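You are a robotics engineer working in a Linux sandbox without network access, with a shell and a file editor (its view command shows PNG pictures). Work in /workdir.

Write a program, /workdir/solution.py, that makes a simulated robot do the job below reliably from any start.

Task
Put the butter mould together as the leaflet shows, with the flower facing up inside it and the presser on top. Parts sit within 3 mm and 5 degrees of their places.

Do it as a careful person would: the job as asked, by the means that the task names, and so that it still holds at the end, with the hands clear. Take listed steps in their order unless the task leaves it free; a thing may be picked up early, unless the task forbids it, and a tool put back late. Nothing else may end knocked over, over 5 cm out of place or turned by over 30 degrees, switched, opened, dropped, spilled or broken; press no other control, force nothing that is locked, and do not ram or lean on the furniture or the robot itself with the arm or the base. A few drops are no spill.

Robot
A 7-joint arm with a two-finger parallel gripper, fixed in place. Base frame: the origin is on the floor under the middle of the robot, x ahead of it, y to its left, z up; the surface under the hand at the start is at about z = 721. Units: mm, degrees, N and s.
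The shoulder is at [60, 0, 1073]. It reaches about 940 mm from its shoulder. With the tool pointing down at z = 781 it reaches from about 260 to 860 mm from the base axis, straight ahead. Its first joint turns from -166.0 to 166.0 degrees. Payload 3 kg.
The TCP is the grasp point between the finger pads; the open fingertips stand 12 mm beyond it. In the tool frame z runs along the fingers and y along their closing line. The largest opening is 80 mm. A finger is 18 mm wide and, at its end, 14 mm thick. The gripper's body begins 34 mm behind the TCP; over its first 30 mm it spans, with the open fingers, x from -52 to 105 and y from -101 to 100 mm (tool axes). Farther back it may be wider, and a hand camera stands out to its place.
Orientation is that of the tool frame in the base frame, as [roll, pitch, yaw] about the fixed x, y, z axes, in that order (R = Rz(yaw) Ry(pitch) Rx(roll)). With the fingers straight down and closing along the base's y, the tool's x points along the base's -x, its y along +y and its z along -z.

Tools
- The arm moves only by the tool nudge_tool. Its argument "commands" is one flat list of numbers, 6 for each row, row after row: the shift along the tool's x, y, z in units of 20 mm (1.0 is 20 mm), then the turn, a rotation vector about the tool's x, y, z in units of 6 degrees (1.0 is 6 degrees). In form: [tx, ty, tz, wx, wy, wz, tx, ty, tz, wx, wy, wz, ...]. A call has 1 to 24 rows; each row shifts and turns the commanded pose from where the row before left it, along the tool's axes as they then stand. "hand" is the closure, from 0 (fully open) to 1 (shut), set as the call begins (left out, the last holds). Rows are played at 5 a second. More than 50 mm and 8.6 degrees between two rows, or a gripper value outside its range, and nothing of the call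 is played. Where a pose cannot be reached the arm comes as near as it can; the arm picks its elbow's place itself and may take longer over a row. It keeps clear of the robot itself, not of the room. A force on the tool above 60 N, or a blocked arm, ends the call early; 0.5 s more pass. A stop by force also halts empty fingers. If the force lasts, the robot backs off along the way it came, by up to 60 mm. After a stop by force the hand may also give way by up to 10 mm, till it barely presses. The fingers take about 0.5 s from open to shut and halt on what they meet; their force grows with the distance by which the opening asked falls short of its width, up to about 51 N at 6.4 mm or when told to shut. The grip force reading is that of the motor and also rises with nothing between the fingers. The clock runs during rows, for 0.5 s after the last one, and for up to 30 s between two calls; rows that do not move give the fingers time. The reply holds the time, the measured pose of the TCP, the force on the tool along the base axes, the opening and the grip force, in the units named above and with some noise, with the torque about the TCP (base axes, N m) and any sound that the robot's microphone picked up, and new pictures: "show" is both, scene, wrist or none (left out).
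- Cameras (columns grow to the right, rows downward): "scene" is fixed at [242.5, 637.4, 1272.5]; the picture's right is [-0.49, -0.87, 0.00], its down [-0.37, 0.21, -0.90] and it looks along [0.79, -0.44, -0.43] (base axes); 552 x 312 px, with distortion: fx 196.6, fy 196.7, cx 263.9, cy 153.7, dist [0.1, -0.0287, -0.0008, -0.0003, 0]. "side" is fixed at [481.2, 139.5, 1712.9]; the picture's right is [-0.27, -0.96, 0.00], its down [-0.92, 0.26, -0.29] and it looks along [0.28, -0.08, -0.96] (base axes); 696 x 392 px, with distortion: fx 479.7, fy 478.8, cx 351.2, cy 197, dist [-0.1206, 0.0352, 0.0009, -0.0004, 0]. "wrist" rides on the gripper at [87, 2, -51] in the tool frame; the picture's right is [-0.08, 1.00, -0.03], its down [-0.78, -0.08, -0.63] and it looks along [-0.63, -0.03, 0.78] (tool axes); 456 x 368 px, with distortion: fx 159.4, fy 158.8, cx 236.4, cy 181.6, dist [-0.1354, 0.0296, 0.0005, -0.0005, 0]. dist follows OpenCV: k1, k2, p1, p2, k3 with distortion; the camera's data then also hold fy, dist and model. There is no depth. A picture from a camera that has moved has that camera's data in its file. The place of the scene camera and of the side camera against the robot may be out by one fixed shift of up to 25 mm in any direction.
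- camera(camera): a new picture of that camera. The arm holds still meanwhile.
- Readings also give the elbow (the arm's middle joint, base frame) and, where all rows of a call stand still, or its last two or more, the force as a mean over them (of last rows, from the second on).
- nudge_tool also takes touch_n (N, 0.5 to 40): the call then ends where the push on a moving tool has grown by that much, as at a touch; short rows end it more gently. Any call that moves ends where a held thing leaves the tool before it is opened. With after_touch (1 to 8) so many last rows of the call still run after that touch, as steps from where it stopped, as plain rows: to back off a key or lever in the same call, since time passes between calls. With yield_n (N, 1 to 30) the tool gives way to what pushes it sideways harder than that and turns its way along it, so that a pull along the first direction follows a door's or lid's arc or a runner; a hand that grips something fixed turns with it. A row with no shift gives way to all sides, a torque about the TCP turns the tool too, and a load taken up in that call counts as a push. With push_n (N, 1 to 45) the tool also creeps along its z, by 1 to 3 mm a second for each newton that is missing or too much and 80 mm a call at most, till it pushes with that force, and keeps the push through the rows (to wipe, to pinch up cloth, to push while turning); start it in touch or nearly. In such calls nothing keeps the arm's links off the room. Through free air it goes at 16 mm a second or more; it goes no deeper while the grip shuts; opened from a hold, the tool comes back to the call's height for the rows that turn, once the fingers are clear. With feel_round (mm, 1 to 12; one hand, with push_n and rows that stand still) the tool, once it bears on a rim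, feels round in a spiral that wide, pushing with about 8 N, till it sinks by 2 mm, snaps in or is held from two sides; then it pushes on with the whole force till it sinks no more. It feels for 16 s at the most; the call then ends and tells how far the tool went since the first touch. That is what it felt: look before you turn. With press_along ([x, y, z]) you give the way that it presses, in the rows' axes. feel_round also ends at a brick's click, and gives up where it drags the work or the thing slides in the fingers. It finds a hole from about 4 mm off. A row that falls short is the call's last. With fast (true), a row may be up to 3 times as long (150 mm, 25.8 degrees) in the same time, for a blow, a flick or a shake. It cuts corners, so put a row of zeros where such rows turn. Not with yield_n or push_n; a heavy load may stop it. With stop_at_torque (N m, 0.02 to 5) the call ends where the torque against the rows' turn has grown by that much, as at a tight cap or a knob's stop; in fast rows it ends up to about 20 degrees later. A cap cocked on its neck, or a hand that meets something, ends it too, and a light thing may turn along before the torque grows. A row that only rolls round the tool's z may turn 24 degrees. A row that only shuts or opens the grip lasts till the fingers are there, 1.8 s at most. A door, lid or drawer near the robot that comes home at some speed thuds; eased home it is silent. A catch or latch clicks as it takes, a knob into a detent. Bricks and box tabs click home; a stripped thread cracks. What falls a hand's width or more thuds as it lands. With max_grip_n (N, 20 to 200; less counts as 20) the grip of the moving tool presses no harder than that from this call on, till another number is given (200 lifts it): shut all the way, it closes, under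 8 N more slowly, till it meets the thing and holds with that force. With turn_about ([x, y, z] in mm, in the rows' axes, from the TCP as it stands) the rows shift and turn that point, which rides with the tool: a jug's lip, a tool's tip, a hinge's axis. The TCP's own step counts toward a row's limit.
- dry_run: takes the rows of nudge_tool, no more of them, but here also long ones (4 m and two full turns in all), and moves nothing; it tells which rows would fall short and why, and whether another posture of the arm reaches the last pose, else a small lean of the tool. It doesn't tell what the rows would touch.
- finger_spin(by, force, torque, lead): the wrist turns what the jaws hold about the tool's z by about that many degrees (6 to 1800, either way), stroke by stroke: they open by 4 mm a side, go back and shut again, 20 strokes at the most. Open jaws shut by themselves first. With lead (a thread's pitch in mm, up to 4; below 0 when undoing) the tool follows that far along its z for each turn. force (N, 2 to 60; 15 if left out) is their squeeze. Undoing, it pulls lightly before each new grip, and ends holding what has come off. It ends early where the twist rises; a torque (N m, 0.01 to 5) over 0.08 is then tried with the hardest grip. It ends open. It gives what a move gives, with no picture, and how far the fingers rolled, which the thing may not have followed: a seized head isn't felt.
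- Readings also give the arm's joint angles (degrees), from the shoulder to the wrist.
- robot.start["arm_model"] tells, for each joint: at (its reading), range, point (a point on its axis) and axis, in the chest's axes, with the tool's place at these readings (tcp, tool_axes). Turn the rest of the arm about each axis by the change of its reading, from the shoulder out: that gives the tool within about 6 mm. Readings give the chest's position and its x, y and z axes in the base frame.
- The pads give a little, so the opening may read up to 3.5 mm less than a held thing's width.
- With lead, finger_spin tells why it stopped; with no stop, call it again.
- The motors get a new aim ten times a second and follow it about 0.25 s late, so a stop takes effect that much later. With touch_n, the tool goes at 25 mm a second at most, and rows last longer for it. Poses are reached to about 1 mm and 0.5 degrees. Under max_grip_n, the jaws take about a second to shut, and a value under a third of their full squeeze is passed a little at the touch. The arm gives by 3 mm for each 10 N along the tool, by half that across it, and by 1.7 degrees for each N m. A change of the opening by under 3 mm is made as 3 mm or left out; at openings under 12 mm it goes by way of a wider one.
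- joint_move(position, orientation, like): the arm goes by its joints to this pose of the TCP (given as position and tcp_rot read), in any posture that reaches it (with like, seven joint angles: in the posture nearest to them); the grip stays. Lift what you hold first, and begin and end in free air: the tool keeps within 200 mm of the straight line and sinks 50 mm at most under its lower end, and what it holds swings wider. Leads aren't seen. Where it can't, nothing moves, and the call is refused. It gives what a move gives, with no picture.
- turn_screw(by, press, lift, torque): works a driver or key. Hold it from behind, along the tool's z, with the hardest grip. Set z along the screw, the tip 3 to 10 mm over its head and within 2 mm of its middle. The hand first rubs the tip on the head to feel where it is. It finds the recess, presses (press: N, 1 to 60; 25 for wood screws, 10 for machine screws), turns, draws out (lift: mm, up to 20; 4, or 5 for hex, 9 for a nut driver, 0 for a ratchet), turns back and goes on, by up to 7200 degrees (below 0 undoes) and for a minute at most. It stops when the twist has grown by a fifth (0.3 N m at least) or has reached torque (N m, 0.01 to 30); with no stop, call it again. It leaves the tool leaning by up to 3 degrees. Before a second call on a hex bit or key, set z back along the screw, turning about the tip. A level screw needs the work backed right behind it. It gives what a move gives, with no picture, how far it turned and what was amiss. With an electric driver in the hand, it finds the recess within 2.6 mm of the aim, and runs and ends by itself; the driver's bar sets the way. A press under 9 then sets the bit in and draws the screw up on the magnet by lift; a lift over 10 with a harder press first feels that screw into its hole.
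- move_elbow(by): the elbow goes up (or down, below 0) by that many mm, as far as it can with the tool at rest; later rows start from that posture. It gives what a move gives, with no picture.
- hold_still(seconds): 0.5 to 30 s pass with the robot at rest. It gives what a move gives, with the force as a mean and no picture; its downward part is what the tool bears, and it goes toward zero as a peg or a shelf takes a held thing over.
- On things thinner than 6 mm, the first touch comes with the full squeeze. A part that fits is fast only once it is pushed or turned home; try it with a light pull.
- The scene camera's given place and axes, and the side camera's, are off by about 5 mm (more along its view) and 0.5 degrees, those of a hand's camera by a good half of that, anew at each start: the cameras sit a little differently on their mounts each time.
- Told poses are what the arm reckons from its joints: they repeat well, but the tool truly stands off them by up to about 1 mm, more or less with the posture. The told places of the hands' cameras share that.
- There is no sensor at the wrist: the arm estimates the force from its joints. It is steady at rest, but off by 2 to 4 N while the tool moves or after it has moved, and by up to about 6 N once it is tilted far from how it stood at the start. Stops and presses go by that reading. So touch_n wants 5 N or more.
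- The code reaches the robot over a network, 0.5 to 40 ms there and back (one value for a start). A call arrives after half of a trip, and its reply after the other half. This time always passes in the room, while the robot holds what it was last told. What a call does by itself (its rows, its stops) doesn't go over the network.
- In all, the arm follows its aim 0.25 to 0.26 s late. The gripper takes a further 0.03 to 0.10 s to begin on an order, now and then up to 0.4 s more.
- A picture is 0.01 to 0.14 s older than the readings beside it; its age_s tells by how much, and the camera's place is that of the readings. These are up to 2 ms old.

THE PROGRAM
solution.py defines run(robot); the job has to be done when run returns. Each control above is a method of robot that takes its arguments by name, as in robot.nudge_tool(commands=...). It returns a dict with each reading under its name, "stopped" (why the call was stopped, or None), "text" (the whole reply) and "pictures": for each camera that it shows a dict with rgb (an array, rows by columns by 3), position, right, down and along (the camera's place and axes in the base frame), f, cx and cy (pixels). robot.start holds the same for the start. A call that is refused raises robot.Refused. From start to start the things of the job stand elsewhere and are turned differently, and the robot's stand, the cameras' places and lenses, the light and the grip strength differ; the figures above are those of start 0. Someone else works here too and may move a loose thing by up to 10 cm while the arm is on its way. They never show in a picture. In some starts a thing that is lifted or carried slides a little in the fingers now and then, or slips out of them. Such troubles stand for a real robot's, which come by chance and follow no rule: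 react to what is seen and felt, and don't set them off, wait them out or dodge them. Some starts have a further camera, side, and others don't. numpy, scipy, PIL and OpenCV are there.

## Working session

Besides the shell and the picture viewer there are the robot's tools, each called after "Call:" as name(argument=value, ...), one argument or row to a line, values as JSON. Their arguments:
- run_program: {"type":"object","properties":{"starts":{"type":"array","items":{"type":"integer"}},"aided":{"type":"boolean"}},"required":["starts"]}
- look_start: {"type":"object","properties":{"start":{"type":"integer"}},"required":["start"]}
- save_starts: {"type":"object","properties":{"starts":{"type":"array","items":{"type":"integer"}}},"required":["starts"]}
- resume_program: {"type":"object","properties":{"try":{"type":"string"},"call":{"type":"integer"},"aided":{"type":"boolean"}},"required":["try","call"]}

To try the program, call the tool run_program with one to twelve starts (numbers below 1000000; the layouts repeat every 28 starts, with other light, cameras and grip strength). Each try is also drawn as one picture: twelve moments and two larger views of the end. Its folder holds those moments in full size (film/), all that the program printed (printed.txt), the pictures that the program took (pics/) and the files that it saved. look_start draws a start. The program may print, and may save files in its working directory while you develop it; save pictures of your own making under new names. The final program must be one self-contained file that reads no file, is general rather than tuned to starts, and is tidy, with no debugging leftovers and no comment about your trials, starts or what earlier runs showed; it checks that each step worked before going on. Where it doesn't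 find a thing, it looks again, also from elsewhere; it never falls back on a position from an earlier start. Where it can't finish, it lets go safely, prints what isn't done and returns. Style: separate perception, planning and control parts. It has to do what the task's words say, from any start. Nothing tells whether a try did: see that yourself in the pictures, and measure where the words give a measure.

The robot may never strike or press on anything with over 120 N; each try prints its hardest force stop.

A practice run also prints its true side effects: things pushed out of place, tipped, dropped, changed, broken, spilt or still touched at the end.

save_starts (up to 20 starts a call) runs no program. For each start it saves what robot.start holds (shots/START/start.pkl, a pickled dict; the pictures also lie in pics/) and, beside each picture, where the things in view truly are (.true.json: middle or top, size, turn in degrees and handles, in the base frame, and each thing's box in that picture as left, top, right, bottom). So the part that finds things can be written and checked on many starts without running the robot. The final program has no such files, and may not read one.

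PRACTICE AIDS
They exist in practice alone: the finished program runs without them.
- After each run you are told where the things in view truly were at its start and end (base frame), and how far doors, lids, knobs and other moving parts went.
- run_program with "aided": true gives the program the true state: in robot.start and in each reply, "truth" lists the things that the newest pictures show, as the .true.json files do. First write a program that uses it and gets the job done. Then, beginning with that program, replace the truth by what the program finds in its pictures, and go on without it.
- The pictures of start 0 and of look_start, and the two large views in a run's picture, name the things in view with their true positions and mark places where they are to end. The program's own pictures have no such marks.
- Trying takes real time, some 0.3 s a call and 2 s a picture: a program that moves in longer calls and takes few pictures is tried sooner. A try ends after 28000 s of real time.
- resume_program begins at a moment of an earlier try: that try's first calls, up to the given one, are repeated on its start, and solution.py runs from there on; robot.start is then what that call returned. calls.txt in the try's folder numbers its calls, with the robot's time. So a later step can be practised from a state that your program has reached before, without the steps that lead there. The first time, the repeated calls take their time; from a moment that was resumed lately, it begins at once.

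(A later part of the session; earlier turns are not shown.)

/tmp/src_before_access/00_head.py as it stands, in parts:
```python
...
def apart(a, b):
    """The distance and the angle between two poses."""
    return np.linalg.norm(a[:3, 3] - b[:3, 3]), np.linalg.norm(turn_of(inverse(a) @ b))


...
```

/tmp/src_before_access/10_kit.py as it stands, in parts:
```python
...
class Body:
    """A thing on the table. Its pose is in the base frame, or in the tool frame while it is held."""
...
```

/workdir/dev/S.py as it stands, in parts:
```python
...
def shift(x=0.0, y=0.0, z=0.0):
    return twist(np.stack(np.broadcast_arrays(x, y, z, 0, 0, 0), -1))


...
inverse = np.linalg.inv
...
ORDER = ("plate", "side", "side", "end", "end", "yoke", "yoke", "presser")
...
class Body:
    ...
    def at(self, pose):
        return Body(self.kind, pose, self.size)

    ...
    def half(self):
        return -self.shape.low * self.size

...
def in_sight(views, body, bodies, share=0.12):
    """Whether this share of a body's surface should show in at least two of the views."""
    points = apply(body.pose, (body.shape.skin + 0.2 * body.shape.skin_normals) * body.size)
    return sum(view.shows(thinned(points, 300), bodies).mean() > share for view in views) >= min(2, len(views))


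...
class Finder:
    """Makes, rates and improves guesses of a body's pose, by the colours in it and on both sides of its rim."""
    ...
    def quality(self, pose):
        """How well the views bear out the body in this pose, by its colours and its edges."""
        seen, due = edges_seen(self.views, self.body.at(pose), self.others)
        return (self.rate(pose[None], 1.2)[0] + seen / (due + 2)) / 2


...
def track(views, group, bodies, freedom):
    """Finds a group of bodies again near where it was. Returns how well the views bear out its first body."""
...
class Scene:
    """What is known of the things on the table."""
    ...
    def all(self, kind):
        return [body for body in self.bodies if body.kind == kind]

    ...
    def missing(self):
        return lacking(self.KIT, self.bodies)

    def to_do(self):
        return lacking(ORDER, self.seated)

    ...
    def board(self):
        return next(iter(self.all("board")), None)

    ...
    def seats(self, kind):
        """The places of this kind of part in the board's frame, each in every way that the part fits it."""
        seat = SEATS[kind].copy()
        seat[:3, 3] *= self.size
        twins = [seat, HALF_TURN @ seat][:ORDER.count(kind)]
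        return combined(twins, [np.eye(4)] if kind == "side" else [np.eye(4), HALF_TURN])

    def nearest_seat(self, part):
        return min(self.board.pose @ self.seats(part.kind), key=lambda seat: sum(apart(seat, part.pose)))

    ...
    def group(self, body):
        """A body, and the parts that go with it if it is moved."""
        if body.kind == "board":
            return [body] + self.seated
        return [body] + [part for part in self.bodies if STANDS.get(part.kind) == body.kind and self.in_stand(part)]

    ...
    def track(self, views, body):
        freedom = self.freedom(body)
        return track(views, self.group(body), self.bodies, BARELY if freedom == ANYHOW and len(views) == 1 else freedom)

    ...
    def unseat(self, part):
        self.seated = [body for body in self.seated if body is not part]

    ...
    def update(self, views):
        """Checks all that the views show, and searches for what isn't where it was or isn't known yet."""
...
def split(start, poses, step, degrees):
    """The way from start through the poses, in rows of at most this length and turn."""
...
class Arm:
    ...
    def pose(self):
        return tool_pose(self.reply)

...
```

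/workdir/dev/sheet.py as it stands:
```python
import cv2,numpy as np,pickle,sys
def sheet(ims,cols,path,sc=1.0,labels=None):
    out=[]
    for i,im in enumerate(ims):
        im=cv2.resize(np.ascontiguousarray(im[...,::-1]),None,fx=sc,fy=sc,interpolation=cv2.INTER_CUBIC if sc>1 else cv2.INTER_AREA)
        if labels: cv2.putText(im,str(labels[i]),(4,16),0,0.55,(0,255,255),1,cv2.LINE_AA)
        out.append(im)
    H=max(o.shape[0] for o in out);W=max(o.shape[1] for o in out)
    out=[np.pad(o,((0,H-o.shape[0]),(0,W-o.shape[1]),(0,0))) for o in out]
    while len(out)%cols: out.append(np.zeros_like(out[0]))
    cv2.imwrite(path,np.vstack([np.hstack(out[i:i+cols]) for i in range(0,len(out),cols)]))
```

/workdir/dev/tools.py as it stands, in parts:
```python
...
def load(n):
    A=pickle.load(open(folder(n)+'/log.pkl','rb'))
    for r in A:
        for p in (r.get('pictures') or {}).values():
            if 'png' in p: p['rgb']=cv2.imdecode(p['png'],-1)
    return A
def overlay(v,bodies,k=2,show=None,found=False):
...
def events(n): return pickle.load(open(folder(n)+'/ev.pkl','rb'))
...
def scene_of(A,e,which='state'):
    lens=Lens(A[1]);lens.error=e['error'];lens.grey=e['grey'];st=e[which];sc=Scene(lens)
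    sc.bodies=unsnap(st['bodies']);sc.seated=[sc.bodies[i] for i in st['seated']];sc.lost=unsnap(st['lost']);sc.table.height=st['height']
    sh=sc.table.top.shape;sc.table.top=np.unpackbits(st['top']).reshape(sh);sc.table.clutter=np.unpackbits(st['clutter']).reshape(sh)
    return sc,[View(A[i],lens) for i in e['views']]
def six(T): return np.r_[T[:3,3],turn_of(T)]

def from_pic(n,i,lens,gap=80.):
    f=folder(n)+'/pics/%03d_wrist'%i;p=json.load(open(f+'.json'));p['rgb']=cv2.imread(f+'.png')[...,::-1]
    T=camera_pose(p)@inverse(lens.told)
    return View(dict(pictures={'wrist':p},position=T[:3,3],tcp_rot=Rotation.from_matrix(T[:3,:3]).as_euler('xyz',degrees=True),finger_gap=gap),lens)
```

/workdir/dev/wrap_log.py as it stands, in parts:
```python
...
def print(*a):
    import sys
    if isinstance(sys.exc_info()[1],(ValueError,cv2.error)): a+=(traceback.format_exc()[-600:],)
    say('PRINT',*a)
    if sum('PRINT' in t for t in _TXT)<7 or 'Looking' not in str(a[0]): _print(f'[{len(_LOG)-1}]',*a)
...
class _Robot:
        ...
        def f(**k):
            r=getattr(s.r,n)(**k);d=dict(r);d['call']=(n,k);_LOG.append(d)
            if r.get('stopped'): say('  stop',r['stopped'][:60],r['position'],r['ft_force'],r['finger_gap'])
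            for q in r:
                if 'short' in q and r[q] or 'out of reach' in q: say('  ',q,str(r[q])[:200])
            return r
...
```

Call:
run_program(
  starts=[216],
  aided=true,
)

```text
start 216: the program ran to its end; ended at 321 s after 127 calls; force stops 0; side effects: none; picture: runs/032_start216/film.png
truly, at the start (base frame, mm): mould board middle [603.0, 119.0, 728.0], turned -173.0 degrees; mould side middle [763.0, 266.0, 756.0], turned 155.0 degrees; mould end middle [833.0, -81.0, 751.0], turned 95.0 degrees; mould yoke middle [746.0, -237.0, 738.0], turned 94.0 degrees; mould side middle [789.0, 320.0, 756.0], turned -25.0 degrees; mould end middle [838.0, -141.0, 751.0], turned 95.0 degrees; mould yoke middle [521.0, -210.0, 738.0], turned 41.0 degrees; flower plate middle [634.0, -96.0, 725.0], turned 166.0 degrees; butter presser middle [785.0, 99.0, 758.0], turned -96.0 degrees
truly, at the end (base frame, mm): mould board middle [603.0, 119.0, 728.0], turned -173.0 degrees; mould side middle [606.0, 89.0, 762.0], turned 7.0 degrees; mould end middle [658.0, 125.0, 767.0], turned -173.0 degrees; mould yoke middle [529.0, 111.0, 788.0], turned -173.0 degrees; mould side middle [599.0, 150.0, 762.0], turned -173.0 degrees; mould end middle [549.0, 113.0, 767.0], turned -173.0 degrees; mould yoke middle [677.0, 128.0, 788.0], turned 7.0 degrees; flower plate middle [604.0, 119.0, 747.0], turned -174.0 degrees; butter presser middle [603.0, 119.0, 796.0], turned -173.0 degrees; short drying stand middle [835.0, -111.0, 726.0], turned -85.0 degrees; long drying stand middle [776.0, 293.0, 726.0], turned -25.0 degrees; butter mould leaflet middle [1031.0, 36.0, 845.0], turned -93.0 degrees
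[13] Looking again: the plate is not where it was.
[87] straightened [ 0.  0. 19.] 42.03327965935327
calls 128 cpu 61
```

```bash
cd /workdir/dev; cat > f216.py <<'E'
from tools import *
A=load('32.216');E=events('32.216')
e=[x for x in E if x['what']=='update'][-1];sc,V0=scene_of(A,e,'before');lens=sc.lens
V=[from_pic('31.216',i,lens) for i in (167,168,170,171)]
_t=S.track
def tr(views,group,bodies,freedom):
    a=group[0].pose;q=_t(views,group,bodies,freedom);print('track',group[0].kind,round(q,2),six(inverse(a)@group[0].pose));return q
S.track=tr
for n in ('lose','accept','judge'):
    def mk(n,f=getattr(Scene,n)):
        def g(s,*a):
            p=a[-1];b=six(inverse(s.nearest_seat(p))@p.pose) if p.kind in ORDER else '';r=f(s,*a);print('  ',n,p.kind,b,p in s.seated);return r
        return g
    setattr(Scene,n,mk(n))
if __name__=='__main__':
    sc.update(V);print(sc.to_do())
    cv2.imwrite('/workdir/v/a.png',np.hstack([overlay(v,sc.bodies)[50:600,200:720,::-1] for v in V]))
E
python3 f216.py
```

```text
track board 0.89 [ 0.28  0.1   0.05 -0.    0.   -0.27]
track long stand 0.9 [ 0.02  0.01 -0.01 -0.   -0.    0.06]
track side 0.83 [-0.2  -0.14 -0.04  0.05  0.3   0.01]
   judge side [-0.2  -0.14 -0.04  0.05  0.3   0.01] True
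track yoke 0.73 [-0.13  0.23  0.12 -0.31 -0.2  -0.29]
   judge yoke [-0.13  0.23  0.12 -0.31 -0.2  -0.29] True
track yoke 0.82 [-0.29  0.06  0.18  0.04 -0.06 -0.22]
   judge yoke [-0.29  0.06  0.18  0.04 -0.06 -0.22] True
track side 0.84 [-0.07 -0.47 -0.31 -0.47 -0.15 -0.01]
   judge side [-0.07 -0.47 -0.31 -0.47 -0.15 -0.01] True
track end 0.79 [-1.39 -0.26 -1.1  -0.46  0.    0.4 ]
   judge end [-1.39 -0.26 -1.1  -0.46  0.    0.4 ] True
track presser 0.58 [-0.16 -0.24 -0.   -0.08 -0.15  0.08]
   lose presser [-0.16 -0.24 -0.   -0.08 -0.15  0.08] False
track end 0.85 [-1.27  0.17 -1.62  1.01 -0.49 -0.26]
   judge end [-1.27  0.17 -1.62  1.01 -0.49 -0.26] True
track plate 0.43 [-1.03 -0.11  0.    0.   -0.   -1.72]
   lose plate [-1.03 -0.11  0.    0.   -0.   -1.72] False
   judge plate [  0.13  -0.04  45.33 172.13  -0.11  -0.27] False
   accept plate [-0.13  0.04 45.33  7.87 -0.18 -0.07] False
   judge presser [-0.25 -0.59  0.09 -0.41 -0.29  0.14] True
   accept presser [-0.25 -0.59  0.09 -0.41 -0.29  0.14] True
['plate']
```

```bash
cd /workdir/dev; cat > f216b.py <<'E'
from f216 import *
sc.update(V);print(sc.to_do())
for k,ps in (('presser',[(550,-145)]),('yoke',[(411,-380),(425,370)])):
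    for b,p in zip(sc.all(k),ps):
        sc.unseat(b);b.pose=shift(*p,sc.table.height+b.half[2]); b.held=False
_s=Scene.search
def se(s,v,k):
    r=_s(s,v,k);print('search',k,[(round(f.quality,2),six(inverse(s.nearest_seat(f.body))@f.body.pose).round(1)) for f in r[:5]] if k=='plate' else len(r));return r
Scene.search=se
for I in ((220,221,222,223),(233,234,235,237)):
    print('---')
    V=[from_pic('31.216',i,lens) for i in I]
    sc.update(V);print(sc.to_do())
p=sc.all('plate')[0];print(in_sight(V,p,sc.bodies))
s=p.at(sc.nearest_seat(p));print('seat q',Finder(V,p,sc.bodies).quality(s.pose),Finder(V,p,sc.bodies).quality(p.pose))
cv2.imwrite('/workdir/v/a.png',np.hstack([overlay(v,sc.bodies,show=[p])[0:550,200:800,::-1] for v in V]))
E
python3 f216b.py | sed -n '/---/,$p'
```

```text
---
track board 0.89 [ 0.53  0.74 -0.04 -0.    0.    0.16]
track long stand 0.9 [-0.15 -0.03 -0.    0.   -0.   -0.08]
track side 0.82 [ 0.13  0.21 -0.31  0.35  0.06 -0.01]
   judge side [ 0.13  0.21 -0.31  0.35  0.06 -0.01] True
track side 0.82 [-0.    0.1  -0.42 -0.13  0.01  0.05]
   judge side [-0.    0.1  -0.42 -0.13  0.01  0.05] True
track end 0.78 [-0.   -0.11 -0.13  0.06  0.   -0.  ]
   judge end [-0.   -0.11 -0.13  0.06  0.   -0.  ] True
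track plate 0.79 [ 0.28 -0.92  2.29  0.95  0.4  -0.17]
   lose plate [ -0.13  -0.18  42.96 173.08  -0.06   0.3 ] False
track presser 0.26 [ -0.95  -3.38   0.02  -0.01  -0.01 -10.42]
   lose presser [ -83.34 -258.84  -37.95   -0.     -0.01  -16.97] False
search presser 6
search plate [(np.float64(0.82), array([ -0.1,  -0.2,  43.4, 171.3,  -0.1,   0.2])), (np.float64(0.77), array([-0.1,  0.2, 43.6,  4.2, -0.8,  0.2])), (np.float64(0.76), array([-0.2, -0.2, 43.9, -4.2, -0.5, -0.1])), (np.float64(0.7), array([-456.9, -617.6,   -6.2,   89.5,   11.5,   11.5])), (np.float64(0.7), array([ 80.5, 257.6, -21.9,  -0. ,  -0. , -66.4]))]
   judge plate [-0.14 -0.23 43.38 -8.68 -0.11 -0.04] False
   accept plate [ -0.14  -0.23  43.38 171.32  -0.06   0.16] False
   judge presser [ 81.96 258.05 -37.97  -0.    -0.   -66.82] False
   accept presser [ 81.96 258.05 -37.97  -0.    -0.   -66.82] False
['plate', 'yoke', 'yoke', 'presser']
---
track board 0.89 [ 0.35  0.86 -0.04 -0.    0.   -0.16]
track long stand 0.91 [ 0.19  0.09 -0.    0.   -0.    0.05]
track side 0.84 [ 0.22  0.09 -0.34  0.28  0.09 -0.1 ]
   judge side [ 0.22  0.09 -0.34  0.28  0.09 -0.1 ] True
track side 0.84 [ 0.01  0.07 -0.51 -0.12 -0.06  0.07]
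   judge side [ 0.01  0.07 -0.51 -0.12 -0.06  0.07] True
track end 0.85 [-0.01 -0.22 -0.17  0.12 -0.   -0.01]
   judge end [-0.01 -0.22 -0.17  0.12 -0.   -0.01] True
track plate 0.78 [ 0.84  1.01 -0.61  2.97 -0.97  0.05]
   lose plate [ 0.35 -0.19 42.67 -5.71 -1.08  0.24] False
track presser 0.77 [ 0.22  0.15  0.    0.   -0.   -0.14]
   lose presser [ 81.12 257.27 -37.92  -0.    -0.   -66.8 ] False
search presser 7
search plate [(np.float64(0.81), array([ 1. , -0.1, 43.9, -8.4, -0. , -0. ])), (np.float64(0.73), array([-452.6, -618.4,   -6.1,   89.7,    8.1,    8.1])), (np.float64(0.72), array([-452.1, -617.7,   -6.1,   89.7,    8.2,    8.2])), (np.float64(0.72), array([-0.6, -0.1, 43.4,  4.4, -0.3, -0. ])), (np.float64(0.72), array([ 79.6, 256.9, -21.9,  -0. ,  -0. , -66.1]))]
   judge presser [ 81.12 257.27 -37.92  -0.    -0.   -66.82] False
   accept presser [ 81.12 257.27 -37.92  -0.    -0.   -66.82] False
   judge plate [-0.98  0.06 43.86  8.37  0.04 -0.03] False
   accept plate [ 0.98 -0.06 43.86 -8.37 -0.04 -0.03] False
['plate', 'yoke', 'yoke', 'presser']
True
seat q 0.6347988807381779 0.7561351922452115
```

View /workdir/v/a.png

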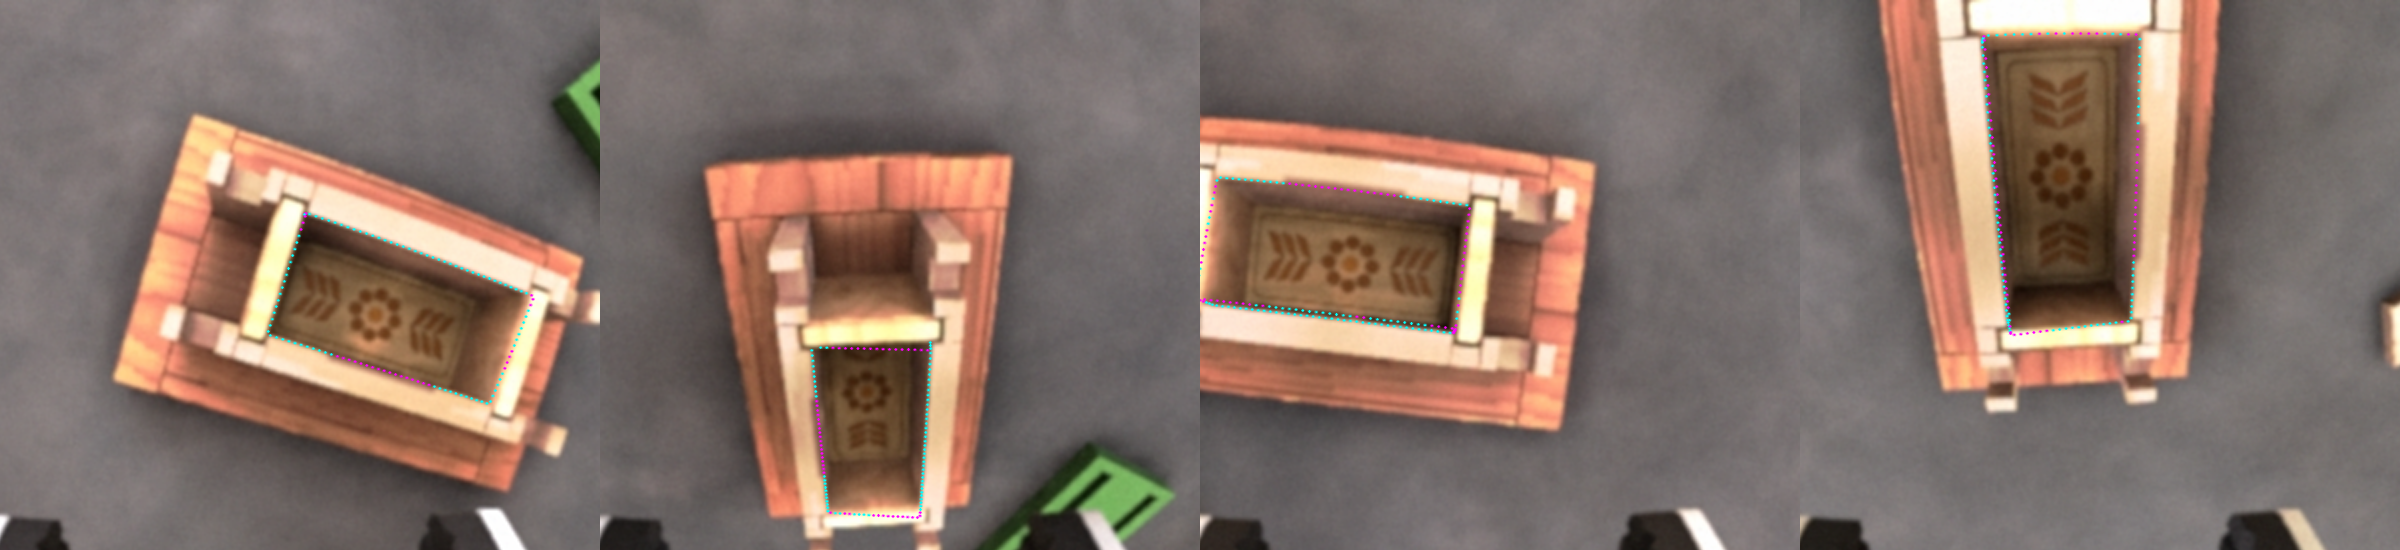

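```bash
cd /workdir; cat src/40_plan.py
```

```text
# ======================================================================================
# Planning
# ======================================================================================

SHOULDER = np.array([60.0, 0.0, 1073.0])
UPPER_ARM, FOREARM, FOREARM_KINK, WRIST_OFFSET, HAND_LENGTH = 326.6, 392.8, 12.1, 88.0, 207.0
TAKE_PLAYS, RELEASE_PLAYS = (20.0, 9.0), (16.0, 7.0)

# A place for a part: on which body (None for the table), how it lies there, and how deep it goes in.
Place = namedtuple("Place", "anchor pose entry")
# Ways of holding a part: tool poses in its frame with their costs, its width there, and the fingers' opening.
Grips = namedtuple("Grips", "poses costs width opening")
Move = namedtuple("Move", "grip width opening place cost")


def where(place):
    return place.pose if place.anchor is None else place.anchor.pose @ place.pose


def azimuth(point):
    return bearing(point - SHOULDER)


def posture(poses):
    """For tool poses, with the elbow up: the arm's stretch, and the wrist's swivel, bend and roll."""
    axis = poses[..., :3, 2]
    flange = poses[..., :3, 3] - HAND_LENGTH * axis - SHOULDER
    forearm = unit(flange)
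    for _ in range(4):
        wrist = flange - WRIST_OFFSET * across(forearm, axis)
        stretch = np.linalg.norm(wrist, axis=-1)
        cosine = (stretch ** 2 + FOREARM ** 2 - UPPER_ARM ** 2) / (2 * stretch * FOREARM)
        droop = (np.arccos(np.clip(cosine, -1, 1)) + np.radians(FOREARM_KINK))[..., None]
        forearm = np.cos(droop) * unit(wrist) + np.sin(droop) * across(-Z, unit(wrist))
    offset = across(forearm, axis)
    swivel = angle_between(across(axis, forearm), across(-wrist, forearm))
    roll = np.arctan2(-dot(offset, poses[..., :3, 1]), -dot(offset, poses[..., :3, 0]))
    return stretch, swivel, angle_between(axis, forearm), wrap(45 - np.degrees(roll)) - 45


def strain(poses):
    """How near tool poses bring the arm to its limits; infinite beyond them."""
    stretch, swivel, bend, roll = posture(poses)
    nearness = np.array([ramp(stretch, 675, 715), ramp(stretch, 300, 250), ramp(swivel, 80, 115), ramp(bend, 28, 12),
                         ramp(bend, 150, 170), ramp(roll, 90, 112), ramp(roll, -180, -202)])
    return np.where(nearness.max(0) < 1, 4 * (nearness ** 2).sum(0), np.inf)


def lean_of(poses):
    return np.degrees(np.arccos(np.clip(-poses[..., 2, 2], -1, 1)))


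def tool_at(position, heading, lean=np.zeros(3)):
    """The tool turned to a heading while it points down, then leant by a rotation vector."""
    return shift(*position) @ turn(lean) @ turn(heading * Z) @ DOWN


def heading_and_lean(pose):
    """Undoes tool_at. The heading counts whole turns as the arm's last joint needs them."""
    lean = swing(-Z, pose[:3, 2])
    heading = bearing((turn(-lean) @ pose @ DOWN)[:3, 0])
    unwound = azimuth(pose[:3, 3]) - posture(pose)[3]
    return unwound + wrap(heading - unwound), lean


class Hand:
    """The room that the hand needs."""

    def __init__(self, lens):
        self.solids = hand_solids(lens.mount[:3, 3])
        fingers, body = Shape(finger_solids(2.0)), Shape(self.solids, 14.0)
        self.fingers = np.vstack([fingers.corners, fingers.points[::2], fingers.skin[fingers.skin_normals[:, 2] > 0.5]])
        self.body = np.vstack([body.corners, body.points[body.points[:, 2] > -110][::4],
                               body.points[body.points[:, 2] <= -110][::12], body.skin[body.skin_normals[:, 2] > 0.5]])

    def finger_cloud(self, gap):
        return self.fingers + np.outer(np.sign(self.fingers[:, 1]) * (gap / 2 - 1), Y)

    def cloud(self, gap):
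        return np.vstack([self.finger_cloud(gap), self.body])

    def crowding(self, relief, poses, gap, wanted=True):
        """How near things come to the hand in these poses; infinite where they touch, or the pose isn't wanted."""
        cost = np.full(len(poses), np.inf)
        free = np.flatnonzero(np.broadcast_to(wanted, len(poses)))
        free = free[relief.clearance(poses[free], self.finger_cloud(gap), 1) > 1.3]
        free = free[relief.clearance(poses[free], self.body, 3) > 3]
        cost[free] = 3 * ramp(relief.clearance(poses[free], self.body, 14), 8, -8)
        return cost

    def clears(self, part, grips):
        """With which grips the part stays clear of the palm and the camera."""
        def least(some):
            points = apply(inverse(some), np.vstack([thinned(part.shape.corners, 30), thinned(part.shape.points, 80)]) * part.size)
            near = np.minimum(*[solid.distance(points.reshape(-1, 3)) for solid in self.solids[:2]])
            return near.reshape(points.shape[:2]).min(1)
        return in_batches(least, grips) > 3


def route(relief, cloud, start, goal):
    """Tool poses that lead up, over everything and down to the goal. cloud is what moves with the tool."""
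    (heading_a, lean_a), (heading_b, lean_b) = heading_and_lean(start), heading_and_lean(goal)
    a, b = np.r_[start[:3, 3], heading_a, lean_a], np.r_[goal[:3, 3], heading_b, lean_b]
    sweep = np.linalg.norm((b - a)[3:])

    def poses(count):
        return np.array([tool_at(row[:3], row[3], row[4:]) for row in np.linspace(a, b, int(count) + 2)])

    fine = poses((np.linalg.norm((b - a)[:2]) + 2 * sweep) / 15)
    needed = fine[:, 2, 3] - relief.clearance(fine, cloud, 14) + 18
    a[2], b[2] = max(a[2], needed.max()), max(b[2], needed.max())
    return [*poses(sweep / 40), goal]


def viewpoint(lens, relief, cloud, target, distance, heading, pitch):
    """A tool pose that shows the target: as near as may be to this heading from its azimuth, and this pitch."""
    out = azimuth(target)
    swerve, stoop, back = grid(steps(40, 20), np.arange(0, 50, 10), np.arange(-80, 300, 40)).T
    poses = turn(np.outer(stoop, direction(out - 90))) @ turn(np.outer(out + heading + swerve, Z)) @ DOWN @ turn(pitch * Y)
    sight = apply(poses @ lens.mount, [distance * unit(Z - 0.18 * Y)])[:, 0]
    poses[:, :3, 3] = target - sight - np.outer(back, direction(out))
    poses = raised(poses, np.maximum(25 - relief.clearance(poses, cloud, 14), 0))
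    return poses[np.argmin(2 * strain(poses) + (swerve / 25) ** 2 + (stoop / 20) ** 2 + (back / 50) ** 2)]


def effort(poses):
    return strain(poses) + (lean_of(poses) / 22) ** 2


def grips_along(part, axis, width, points):
    """The grips along one closing line that cover enough of the part: tool poses in its frame, and their costs."""
    approach = X if abs(axis[2]) > 0.5 else -Z
    square = np.eye(4)
    square[:3, :3] = np.column_stack([np.cross(axis, approach), axis, approach])
    turns = combined(combined(turn(np.outer(np.arange(0, 360, 5), axis)), square), [np.eye(4), HALF_TURN])
    backs, skin = np.arange(0, 16, 1.5), (width / 2 - 3) * part.size

    def cover(poses):
        pads = apply(poses, grid([-skin, skin], [-6, 0, 6], [-4, 1, 6, 10.5])[:, (1, 0, 2)]) / part.size
        return (part.shape.distance(pads.reshape(-1, 3)) < 0.5).reshape(-1, 2, 12).mean(2).min(1)

    grips = combined(combined(shift(*points.T * part.size), turns[lean_of(part.pose @ turns) < 92]), shift(z=-backs))
    lever, depth = np.linalg.norm(grips[:, :2, 3], axis=1), dot(grips[:, :3, 3], grips[:, :3, 2])
    costs = (lever / 25) ** 2 + 0.02 * depth + 0.05 * np.resize(backs, len(grips))
    firm = cover(grips) >= 0.25
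    rolls = np.array([0.0] if part.kind == "presser" else [0.0, -4, 4, -8, 8, -14, 14])
    grips = combined(grips[firm], shift(z=6) @ turn(np.outer(rolls, X)) @ shift(z=-6))
    covers = cover(grips)
    costs = (costs[firm, None] + (rolls / 2.5) ** 2).ravel() + 4 * (1 - covers) ** 2
    return grips[covers >= 0.25], costs[covers >= 0.25]


def grips_on(hand, part):
    """The ways of holding a part whose closing line is about level as it lies."""
    for axis, width, points in HOLDS[part.kind]:
        if abs(part.pose[2, :3] @ axis) < 0.7:
            poses, costs = grips_along(part, axis, width, points)
            clear = hand.clears(part, poses)
            yield Grips(poses[clear], costs[clear], width * part.size, WIDEST_GAP)


def takes(hand, relief, pose, all_grips):
    """Those of the grips with which a part in this pose can be taken."""
    for grips in all_grips:
        poses = pose @ grips.poses
        costs = grips.costs + effort(poses)
        for play in TAKE_PLAYS:
            opening = min(grips.width + play, WIDEST_GAP)
            total = costs + hand.crowding(relief, poses, opening, np.isfinite(costs))
            good = np.isfinite(total)
            if good.any():
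                yield Grips(grips.poses[good], total[good], grips.width, opening)
            costs = np.where(good, np.inf, costs + 1.5)


def moves(hand, relief, all_grips, places):
    """The best move for each lot of grips and each place, the best of them first."""
    found = []
    for grips in all_grips:
        for place in places:
            poses = where(place) @ grips.poses
            costs = grips.costs + effort(poses)
            order = np.argsort(costs)[:np.isfinite(costs).sum()]
            for some in np.split(order, np.arange(300, len(order), 300)):
                total = costs[some] + hand.crowding(relief, poses[some], grips.width + min(RELEASE_PLAYS))
                if np.isfinite(total).any():
                    found.append(Move(grips.poses[some[total.argmin()]], grips.width, grips.opening, place, total.min()))
                    break
    return sorted(found, key=lambda move: move.cost)


def pinch(hand, relief, side):
    """The move that closes the fingers round a side that leans in its seat, or None."""
    wide = [grips._replace(width=grips.width + 10) for grips in grips_on(hand, side)]
    return next(iter(moves(hand, relief, takes(hand, relief, side.pose, wide), [Place(None, side.pose, 0.0)])), None)


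def is_sure(part, move):
    """A part turns unforeseeably in a skew grip, so from there it goes to the table if it can stand on that."""
    skew = part.kind in ("plate", "yoke") and np.abs(move.grip[:3, 1]).max() < np.cos(np.radians(6))
    return move.place.anchor is None or not skew


def places_in(relief, part, anchors, poses, entry):
    """Those of the poses on the anchors that are open from above."""
    places = [Place(anchor, pose, entry * part.size) for anchor in anchors for pose in poses]
    return [place for place in places if relief.clearance(where(place)[None], part.shape.flesh * part.size)[0] > 0]


def free_spot(scene, relief):
    """The middle of a free stretch of the table within easy reach."""
    spots = scene.table.spots(70)[::3]
    room = sum(relief.height(spots, margin) < scene.table.height + 1 for margin in (70, 100, 135, 180))
    out = np.linalg.norm((spots - SHOULDER)[:, :2], axis=1)
    off = np.linalg.norm(spots - (scene.board.middle if scene.board else spots), axis=1)
    return spots[np.argmin(((out - 500) / 110) ** 2 + off / 200 + np.take((99, 9, 3, 1, 0), room))]


def places_on_table(scene, relief, part, ups):
    """Places on the table, with one of these directions of the part up."""
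    turns = combined(turn(np.outer(np.arange(0, 360, 20), Z)), turn(swing(np.array(ups), Z)))
    poses = shift(*free_spot(scene, relief)) @ raised(turns, -apply(turns, part.shape.corners * part.size)[..., 2].min(1))
    return [Place(None, pose, 0.0) for pose in poses]


def rests(scene, relief, part):
    """Places where a part can stand upright, out of the way."""
    if part.kind in STANDS:
        return places_in(relief, part, scene.all(STANDS[part.kind]), scene.slots(part.kind), STAND_SLOT_DEPTH)
    return places_on_table(scene, relief, part, [Z])


def open_seats(scene, relief, part):
    return places_in(relief, part, [scene.board], scene.seats(part.kind), ENTRIES[part.kind])


def can_seat(hand, scene, part):
    """Whether the hand has room to put the part into a seat, with any grip at all."""
    relief = scene.relief(part)
    return bool(moves(hand, relief, grips_on(hand, part.at(np.eye(4))), open_seats(scene, relief, part)))


def stages(scene, relief, part, direct):
    """Lots of places for a part, from its seat back to those from which it has to be taken anew, once or twice."""
    seats = open_seats(scene, relief, part)
    if direct:
        yield seats
    yield rests(scene, relief, part)
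    if not direct and not part.held:
        yield seats
    for ups in ([X, -X], [Y, -Y], [-Z]) if part.kind != "presser" else [UPS["presser"][1:]]:
        yield places_on_table(scene, relief, part, ups)


def fingertips_on(hand, relief, point, way):
    """The best tool pose that has the shut fingers' lowest edge on the point and can go this way, or None."""
    leans = turn(apply(turn(azimuth(point) * Z), grid(steps(30, 10), np.arange(10, -50, -5), [0])))
    poses = combined(leans, turn(np.outer(np.arange(0, 360, 15), Z)) @ DOWN)
    tips = apply(poses, grid((-9, 9), (-14, 14), [FINGERTIP]))
    weights = np.exp(-tips[..., 2:])
    poses[:, :3, 3] = point - (tips * weights).sum(1) / weights.sum(1)
    costs = np.zeros(len(poses))
    for on_way in (shift(*share * way) @ poses for share in np.linspace(0, 1, 7)):
        costs += effort(on_way)
        costs += hand.crowding(relief, on_way, 0, np.isfinite(costs))
    return poses[costs.argmin()] if np.isfinite(costs).any() else None


def drag(hand, scene, part):
    """How to draw a part that can't be taken to where it can: a tool pose that presses on it and the way, or None."""
    relief, all_grips = scene.relief(part), list(grips_on(hand, part))
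    plain = [Grips(*(rows[np.argsort(grips.costs + lean_of(part.pose @ grips.poses) / 10)[:150]] for rows in grips[:2]), *grips[2:])
             for grips in takes(hand, Relief(Table(scene.table.height), []), shift(*(X * 550 - part.middle)[:2]) @ part.pose, all_grips)]
    top = np.r_[part.middle[:2], scene.relief().height(part.middle)]
    ways = np.array([length * direction(angle) for length, angle in grid(np.arange(20, 200, 15), np.arange(0, 360, 15))])
    found = []
    for way in ways:
        slide = shift(*np.outer(np.linspace(0, 1, 12)[1:], way).T)
        if relief.clearance(slide, part.cloud(), 0).min() > -2 and relief.clearance(slide[3:], part.cloud(), 8).min() > -2:
            least = min((grips.costs.min() for grips in takes(hand, relief, slide[-1] @ part.pose, plain)), default=np.inf)
            found.append((least + np.linalg.norm(way) / 40, way))
    for cost, way in sorted(found, key=lambda entry: entry[0])[:12]:
        pose = fingertips_on(hand, relief, top, way) if np.isfinite(cost) else None
        if pose is not None:
            return pose, way
    return None
```

```bash
cd /workdir/dev; ls ../runs/*/ev.pkl | sed 's/.*runs\///; s/\/ev.pkl//' | tr '\n' ' '; cat > lastq.py <<'E'
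from tools import *
from multiprocessing import Pool
def one(n):
    try:
        E=events(n);U=[x for x in E if x['what']=='update' and x.get('before')]
        e=U[-1]
        if len(e['before']['seated'])<8: return
        A=load(n);sc,V=scene_of(A,e,'before')
    except Exception as x: return
    sc.track(V,sc.board);o={}
    for p in sc.seated:
        if in_sight(V,p,sc.bodies):
            a=p.pose;q=sc.track(V,p);p.pose=a;o.setdefault(p.kind,[]).append(round(float(q),2))
    return n,o
if __name__=='__main__':
    N=[f"{int(f.split('/')[-2][:3])}.{f.split('start')[1].split('/')[0]}" for f in sorted(glob.glob('/workdir/runs/*/ev.pkl'))]
    R=[r for r in Pool(2).map(one,N) if r];pickle.dump(R,open('lastq.pkl','wb'))
    print(len(R))
    for k in ('side','end','yoke','presser','plate'):
        q=sorted((x,n) for n,o in R for x in o.get(k,[]))
        if q: print(k,len(q),q[:8],'median',q[len(q)//2][0])
E
time python3 lastq.py
```

```text
006_start0 007_start1 007_start3 007_start4 007_start5 007_start7 007_start9 008_start10 008_start11 008_start12 008_start13 008_start14 008_start15 008_start16 008_start17 008_start18 008_start19 008_start8 009_start15 009_start2 009_start6 010_start10 010_start12 010_start15 010_start2 010_start6 010_start9 011_start20 011_start21 011_start22 011_start24 012_start21 012_start25 013_start21 013_start24 013_start26 013_start27 014_start28 014_start29 014_start31 014_start32 014_start42 014_start51 015_start30 015_start33 015_start34 015_start35 015_start36 015_start37 015_start38 015_start39 015_start40 015_start41 015_start43 015_start44 016_start33 016_start40 016_start45 016_start46 016_start47 016_start48 016_start49 016_start50 016_start52 016_start53 017_start42 017_start54 017_start55 017_start56 017_start57 017_start59 019_start102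 019_start107 019_start110 019_start111 020_start102 020_start112 020_start113 020_start114 020_start115 020_start116 020_start117 020_start118 021_start107 021_start119 021_start120 021_start121 022_start122 022_start123 022_start124 023_start123 023_start125 023_start126 023_start127 025_start209 030_start128 030_start129 030_start130 030_start131 030_start132 030_start133 032_start216 74
side 148 [(0.78, '19.111'), (0.81, '10.12'), (0.82, '10.9'), (0.82, '13.24'), (0.82, '16.49'), (0.82, '21.120'), (0.83, '13.21'), (0.83, '23.123')] median 0.89
end 148 [(0.64, '15.30'), (0.7, '32.216'), (0.71, '15.43'), (0.71, '16.33'), (0.73, '15.40'), (0.75, '10.15'), (0.75, '16.46'), (0.76, '17.56')] median 0.84
yoke 148 [(0.74, '15.37'), (0.75, '17.42'), (0.77, '20.115'), (0.77, '23.125'), (0.77, '25.209'), (0.78, '17.54'), (0.78, '20.114'), (0.78, '32.216')] median 0.86
presser 74 [(0.63, '16.49'), (0.63, '20.118'), (0.63, '22.122'), (0.63, '32.216'), (0.67, '17.59'), (0.68, '20.115'), (0.69, '15.44'), (0.7, '11.20')] median 0.77
real	1m33.499s
user	2m45.013s
sys	0m3.543s
```

```bash
cd /workdir/dev; cat > seatq.py <<'E'
from tools import *
from multiprocessing import Pool
def one(n):
    out=[]
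    try:
        E=events(n);U=[x for x in E if x['what']=='update' and x.get('before') and 0<len(x['state']['seated'])<8]
        if not U: return out
        A=load(n)
    except Exception as x: return out
    for e in U[:8]:
        sc,V=scene_of(A,e)
        for p in sc.seated:
            if in_sight(V,p,sc.bodies):
                a=p.pose;q=sc.track(V,p);p.pose=a;out.append((p.kind,1,round(float(q),2),n,e['call'],len(sc.seated),len(V)))
        k=sc.to_do()[0]
        for seat in sc.board.pose@sc.seats(k):
            if all(apart(b.pose,seat)[0]>45 for b in sc.bodies if b.kind==k) and k not in sc.missing():
                p=Body(k,seat,sc.size);sc.bodies.append(p)
                if in_sight(V,p,sc.bodies): out.append((k,0,round(float(sc.track(V,p)),2),n,e['call'],len(sc.seated),len(V)))
                break
    return out
if __name__=='__main__':
    N=[f"{int(f.split('/')[-2][:3])}.{f.split('start')[1].split('/')[0]}" for f in sorted(glob.glob('/workdir/runs/*/ev.pkl'))]
    R=sum(Pool(2).map(one,N,1),[]);pickle.dump(R,open('seatq.pkl','wb'))
    for k in ('plate','side','end','yoke','presser'):
        for t in (1,0):
            q=sorted((r[2:] for r in R if r[:2]==(k,t)),reverse=not t)
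            if q: print(k,'there' if t else 'absent',len(q),q[:7],'median',q[len(q)//2][0])
E
time python3 seatq.py; grep -n "flesh" -B1 -A3 ../src/00_head.py ../src/10_kit.py | head -40; grep -n "def in_batches" -A4 ../src/00_head.py
```

```text
plate there 99 [(0.68, '17.56', 138, 5, 6), (0.7, '14.31', 219, 6, 4), (0.7, '14.32', 105, 5, 4), (0.7, '30.129', 97, 3, 6), (0.71, '17.54', 209, 7, 6), (0.72, '14.31', 209, 6, 4), (0.72, '14.31', 229, 6, 6)] median 0.85
plate absent 2 [(0.67, '14.31', 303, 2, 4), (0.54, '22.123', 329, 1, 4)] median 0.54
side there 244 [(0.61, '30.132', 90, 3, 4), (0.66, '17.56', 114, 5, 4), (0.69, '30.132', 97, 3, 4), (0.72, '11.20', 202, 5, 4), (0.72, '11.24', 68, 2, 4), (0.72, '22.123', 48, 2, 4), (0.73, '11.24', 56, 2, 4)] median 0.85
side absent 17 [(0.64, '19.110', 94, 2, 6), (0.56, '13.24', 37, 1, 4), (0.53, '22.124', 55, 2, 4), (0.49, '16.50', 35, 1, 4), (0.46, '13.27', 78, 1, 6), (0.45, '13.26', 40, 1, 4), (0.43, '16.49', 47, 2, 4)] median 0.39
end there 135 [(0.62, '15.35', 118, 7, 4), (0.68, '17.56', 218, 7, 4), (0.7, '17.59', 173, 7, 4), (0.71, '14.51', 200, 4, 4), (0.73, '17.55', 208, 7, 4), (0.74, '14.31', 148, 6, 4), (0.75, '17.56', 233, 7, 4)] median 0.84
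end absent 29 [(0.68, '30.129', 97, 3, 6), (0.66, '30.128', 97, 3, 6), (0.63, '30.130', 135, 3, 6), (0.61, '30.133', 133, 3, 6), (0.61, '30.132', 111, 3, 6), (0.58, '23.126', 270, 4, 6), (0.58, '13.26', 82, 3, 4)] median 0.48
yoke there 83 [(0.7, '17.55', 208, 7, 4), (0.73, '14.51', 246, 7, 4), (0.76, '16.50', 115, 7, 4), (0.77, '14.28', 163, 7, 4), (0.77, '17.42', 195, 7, 4), (0.78, '17.54', 199, 6, 6), (0.78, '21.121', 147, 7, 4)] median 0.87
yoke absent 29 [(0.44, '17.56', 138, 5, 6), (0.44, '15.40', 110, 5, 4), (0.44, '14.29', 109, 5, 4), (0.42, '11.22', 101, 5, 4), (0.4, '17.57', 111, 5, 4), (0.4, '17.55', 153, 5, 4), (0.4, '17.55', 115, 5, 4)] median 0.35
presser absent 23 [(0.62, '11.22', 152, 7, 4), (0.56, '9.15', 126, 7, 4), (0.55, '17.42', 195, 7, 4), (0.55, '16.50', 115, 7, 4), (0.55, '16.46', 103, 7, 4), (0.54, '21.121', 147, 7, 4), (0.54, '17.57', 175, 7, 4)] median 0.51
../src/00_head.py-174-        under_skin = self.skin - 2.5 * self.skin_normals
../src/00_head.py:175:        self.flesh = under_skin[self.distance(under_skin) < -2]
../src/00_head.py-176-
../src/00_head.py-177-    def distance(self, points):
../src/00_head.py-178-        return np.min([s.distance(points) for s in self.solids], axis=0)
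124:def in_batches(function, rows, size=1000):
125-    return np.concatenate([function(some) for some in np.split(rows, np.arange(size, len(rows), size))])
126-
127-
128-class Solid:
real	1m36.862s
user	3m6.750s
sys	0m1.580s
```

```bash
cd /workdir; sed -n '128,216p' src/00_head.py; sed -n '1,110p' src/10_kit.py
```

```text
class Solid:
    """A convex piece of a shape."""

    def __init__(self, corners, colour=WOOD):
        self.corners, self.colour = np.asarray(corners, float), colour
        self.hull = ConvexHull(self.corners)
        self.planes = np.unique(self.hull.equations.round(5) + 0.0, axis=0)

    def distance(self, points):
        """About how far the points lie outside; negative inside."""
        return (self.planes[:, :3] @ points.T + self.planes[:, 3:]).max(0)

    def edges(self):
        """Each edge's two ends, and the normals of its two faces."""
        normals = self.hull.equations[:, :3]
        for i, neighbours in enumerate(self.hull.neighbors):
            for k, j in enumerate(neighbours):
                if i < j and normals[i] @ normals[j] < 0.9999:
                    yield *self.corners[np.delete(self.hull.simplices[i], k)], normals[i], normals[j]

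    def entry(self, eye, points):
        """At what share of the way from the eye to each point this piece begins; 1 where it isn't in the way."""
        at_eye = (self.planes[:, :3] @ eye + self.planes[:, 3])[:, None]
        at_point = self.planes[:, :3] @ points.T + self.planes[:, 3:]
        crossing = at_eye / (at_eye - at_point + 1e-12)
        enters = np.where(at_eye >= at_point, crossing, 0).max(0, initial=0)
        leaves = np.where(at_eye < at_point, crossing, 1).min(0, initial=1)
        return np.where(enters < leaves, enters, 1.0)


class Shape:
    """A union of convex pieces, with points spread along its true edges and over its faces."""

    EDGE_STEP = 2.5

    def __init__(self, solids, face_step=6.0):
        self.solids = solids
        corners = np.vstack([s.corners for s in solids])
        self.low, self.high = corners.min(0), corners.max(0)
        self.corners = corners[ConvexHull(corners).vertices]
        edges = [np.vstack([self._along(*edge) for edge in s.edges()]) for s in solids]
        self.points, self.tangents, self.normals_a, self.normals_b = np.split(np.vstack(edges), 4, axis=1)
        self.colours = np.repeat([s.colour for s in solids], [len(e) for e in edges])
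        faces = [self._over(s, face_step) for s in solids]
        self.skin, self.skin_normals = np.split(np.vstack(faces), 2, axis=1)
        self.skin_colours = np.repeat([s.colour for s in solids], [len(f) for f in faces])
        under_skin = self.skin - 2.5 * self.skin_normals
        self.flesh = under_skin[self.distance(under_skin) < -2]

    def distance(self, points):
        return np.min([s.distance(points) for s in self.solids], axis=0)

    def _along(self, start, end, a, b):
        count = max(1, int(round(np.linalg.norm(end - start) / self.EDGE_STEP)))
        points = start + np.outer((np.arange(count) + 0.5) / count, end - start)
        free = np.ones(count, bool)
        for own, other in ((a, b), (b, a)):
            free &= self.distance(points + 0.3 * across(other, own) - 0.01 * own) > 0
        return np.hstack([points, np.tile(np.r_[unit(end - start), a, b], (count, 1))])[free]

    def _over(self, solid, step):
        rows = []
        for plane in solid.planes:
            normal = plane[:3]
            corners = solid.corners[np.abs(solid.corners @ normal + plane[3]) < 0.02]
            first = across(np.eye(3)[np.argmin(np.abs(normal))], normal)
            axes = np.array([first, np.cross(normal, first)])
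            flat = corners @ axes.T
            counts = np.maximum(1, np.round(np.ptp(flat, axis=0) / step))
            share = grid(*[(np.arange(n) + 0.5) / n for n in counts])
            points = (flat.min(0) + share * np.ptp(flat, axis=0)) @ axes - normal * plane[3]
            points = points[(solid.distance(points) < 0.05) & (self.distance(points + 0.2 * normal) > 0.1)]
            rows.append(np.hstack([points, np.tile(normal, (len(points), 1))]))
        return np.vstack(rows)


def box(xs, ys, zs, colour=WOOD):
    return Solid(grid(xs, ys, zs), colour)


def slab(outline, half):
    """A convex outline in x and z, with a thickness along y."""
    return [(x, y, z) for x, z in outline for y in (-half, half)]


def lathe(profile, sides=20):
    """A convex profile of radius and height, turned about z."""
    return [r * direction(a) + z * Z for r, z in profile for a in np.arange(sides) * 360 / sides]

# ======================================================================================
# The kit and the hand. A part's frame lies in its middle, x along it and z up. All of the
# kit shares one size factor, which is measured.
# ======================================================================================

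def slotted_shape(length, width, height, slot_length, slot_y, slot_width, depth, colour):
    """A block with two slots along it."""
    x, y, top = length / 2, width / 2, height / 2
    inner, outer, end, upper = slot_y - slot_width / 2, slot_y + slot_width / 2, slot_length / 2, (top - depth, top)
    solids = [box((-x, x), (-y, y), (-top, top - depth), colour), box((-end, end), (-inner, inner), upper, colour)]
    for s in (-1, 1):
        solids += [box((-end, end), (s * outer, s * y), upper, colour), box((s * end, s * x), (-y, y), upper, colour)]
    return Shape(solids, 8.0)


def side_shape():
    """A board with a notch near each end, and two upright grooves in its +y face."""
    solids = [box((-49.5, 49.5), (-6, 6), (-33, 33))]
    for s in (-1, 1):
        solids += [box((s * 49.5, s * 60.6), (-6, 1.5), (-33, 33)), box((s * 60.6, s * 67.3), (-6, 6), (-33, 33)),
                   box((s * 67.3, s * 82.6), (-6, 6), (-33, 21)), box((s * 82.6, s * 90), (-6, 6), (-33, 33))]
    return Shape(solids)


def end_shape():
    outline = [(a * x, b * z) for a in (-1, 1) for b in (-1, 1) for x, z in ((29, 26.2), (27.2, 28))]
    return Shape([Solid(slab(outline, 5))])


def yoke_shape():
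    bar = [(s * x, z) for s in (-1, 1) for x, z in ((51, -4), (51, 16), (46, 21))]
    leg = [(37.6, -4), (51, -4), (51, -18.5), (48.5, -21), (39.3, -21), (37.6, -15)]
    return Shape([Solid(slab(o, 6.8), BROWN) for o in (bar, leg, [(-x, z) for x, z in leg])], 5.0)


def presser_shape():
    return Shape([box((-48.8, 48.8), (-23.6, 23.6), (-41, -28)),
                  Solid(lathe([(9, -28), (9, 8)]), BROWN),
                  Solid(lathe([(9, 8), (13.8, 12), (13.8, 34), (8, 41)]), BROWN)])


SHAPES = {
    "board": slotted_shape(228.6, 138.9, 22, 182.5, 31, 14.5, 10, WOOD),
    "long stand": slotted_shape(200, 100, 18, 181.6, 30, 13, 12, GREEN),
    "short stand": slotted_shape(80, 100, 18, 59.6, 30, 11.1, 12, GREEN),
    "leaflet": Shape([Solid(apply(turn(-36 * X), grid((-200, 200), (-1, 1), (-156, 156))), PAPER)], 20.0),
    "plate": Shape([box((-48.8, 48.8), (-23.7, 23.7), (-8, 7.2))]),
    "side": side_shape(),
    "end": end_shape(),
    "yoke": yoke_shape(),
    "presser": presser_shape(),
}

ORDER = ("plate", "side", "side", "end", "end", "yoke", "yoke", "presser")
NOMINAL_TABLE, NOMINAL_SIZE = 721.0, 0.96
HALF_TURN = turn(180 * Z)
STANDS = {"side": "long stand", "end": "short stand"}
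STAND_SLOT_Y, STAND_SLOT_FLOOR, STAND_SLOT_DEPTH = 30.0, -3.0, 12.0

# The directions of a part that point up in the ways that it can lie, the upright way first.
UPS = {"plate": [Z, Y, X], "side": [Z, Y, X], "end": [Z, Y], "yoke": [Z, Y, -Z, X],
       "presser": [Z, unit(Y - 0.16 * Z), unit(X - 0.56 * Z)]}

# A part's place in the board's frame; its twin's place is half a turn round the board.
SEATS = {
    "plate": shift(z=19),
    "side": shift(0, -31, 34),
    "end": shift(55, 0, 39) @ turn(90 * Z),
    "yoke": shift(75, 0, 60) @ turn(90 * Z),
    "presser": shift(z=68),
}
# How far above its place a part begins to go in.
ENTRIES = {"plate": 0.0, "side": 26.0, "end": 56.0, "yoke": 17.0, "presser": 40.0}
# How far off its place a part may seem to be: sideways, in height and in angle. Once they are
# down, all parts but the plate are kept in place sideways by the slots, grooves and notches.
PLATE_TOLERANCE, GUIDED_TOLERANCE = (2.1, 2.1, 3.5), (4.5, 2.5, 4.0)

# Where the fingers can take a part: the closing line, the width there, and the points between the pads.
HOLDS = {
    "plate": [(Y, 48, grid(steps(39, 13), [0], [0])), (Z, 16, grid([-36, 0, 36], [-12, 0, 12], [0]))],
    "side": [(Y, 12, grid(steps(38, 19), [0], [-19, 19])), (Y, 12, grid([-76, 76], [0], [-20, 10])),
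             (Z, 66, grid([-55, -30, 0, 30, 55], [0], [0]))],
    "end": [(Y, 10, grid([-16, 0, 16], [0], [-15, 0, 15])), (X, 58, grid([0], [0], [-17, 0, 17])),
            (Z, 56, grid([-17, 0, 17], [0], [0]))],
    "yoke": [(Y, 14, grid(steps(42, 14), [0], [9])), (Y, 14, grid([-44, 44], [0], [-9])),
             (Z, 25, grid([-25, 0, 25], [0], [8.5])), (Z, 42, grid([-43, 43], [0], [0]))],
    "presser": [(direction(a), 27.6, grid([0], [0], [24])) for a in range(0, 180, 15)],
}

FINGERTIP, WIDEST_GAP = 12.0, 80.0
PALM = box((-36, 36), (-104, 104), (-110, -34))
DOWN = turn(180 * Y)


def finger_solids(gap):
    """The two fingers in the tool frame."""
    tip = [(x, y, z) for x in (-9, 9) for y, z in ((0, FINGERTIP), (14, FINGERTIP), (0, -8), (16, -8))]
    root = [(x, y, z) for x in (-11, 11) for y, z in ((0, -8), (16, -8), (0, -36), (28, -26), (28, -36))]
    return [Solid([(x, s * (y + gap / 2), z) for x, y, z in piece]) for s in (-1, 1) for piece in (tip, root)]


def hand_solids(camera):
    """What follows behind the fingers in the tool frame: the palm, the camera on its bracket, and the wrist."""
    x, y, _ = camera
    return [box((-33, 33), (-102, 102), (-105, -34)), box((-52, x + 20), (y - 25, y + 25), (-105, -34)),
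            Solid(lathe([(60, -105), (60, -290)], 12))]


class Body:
    """A thing on the table. Its pose is in the base frame, or in the tool frame while it is held."""
```

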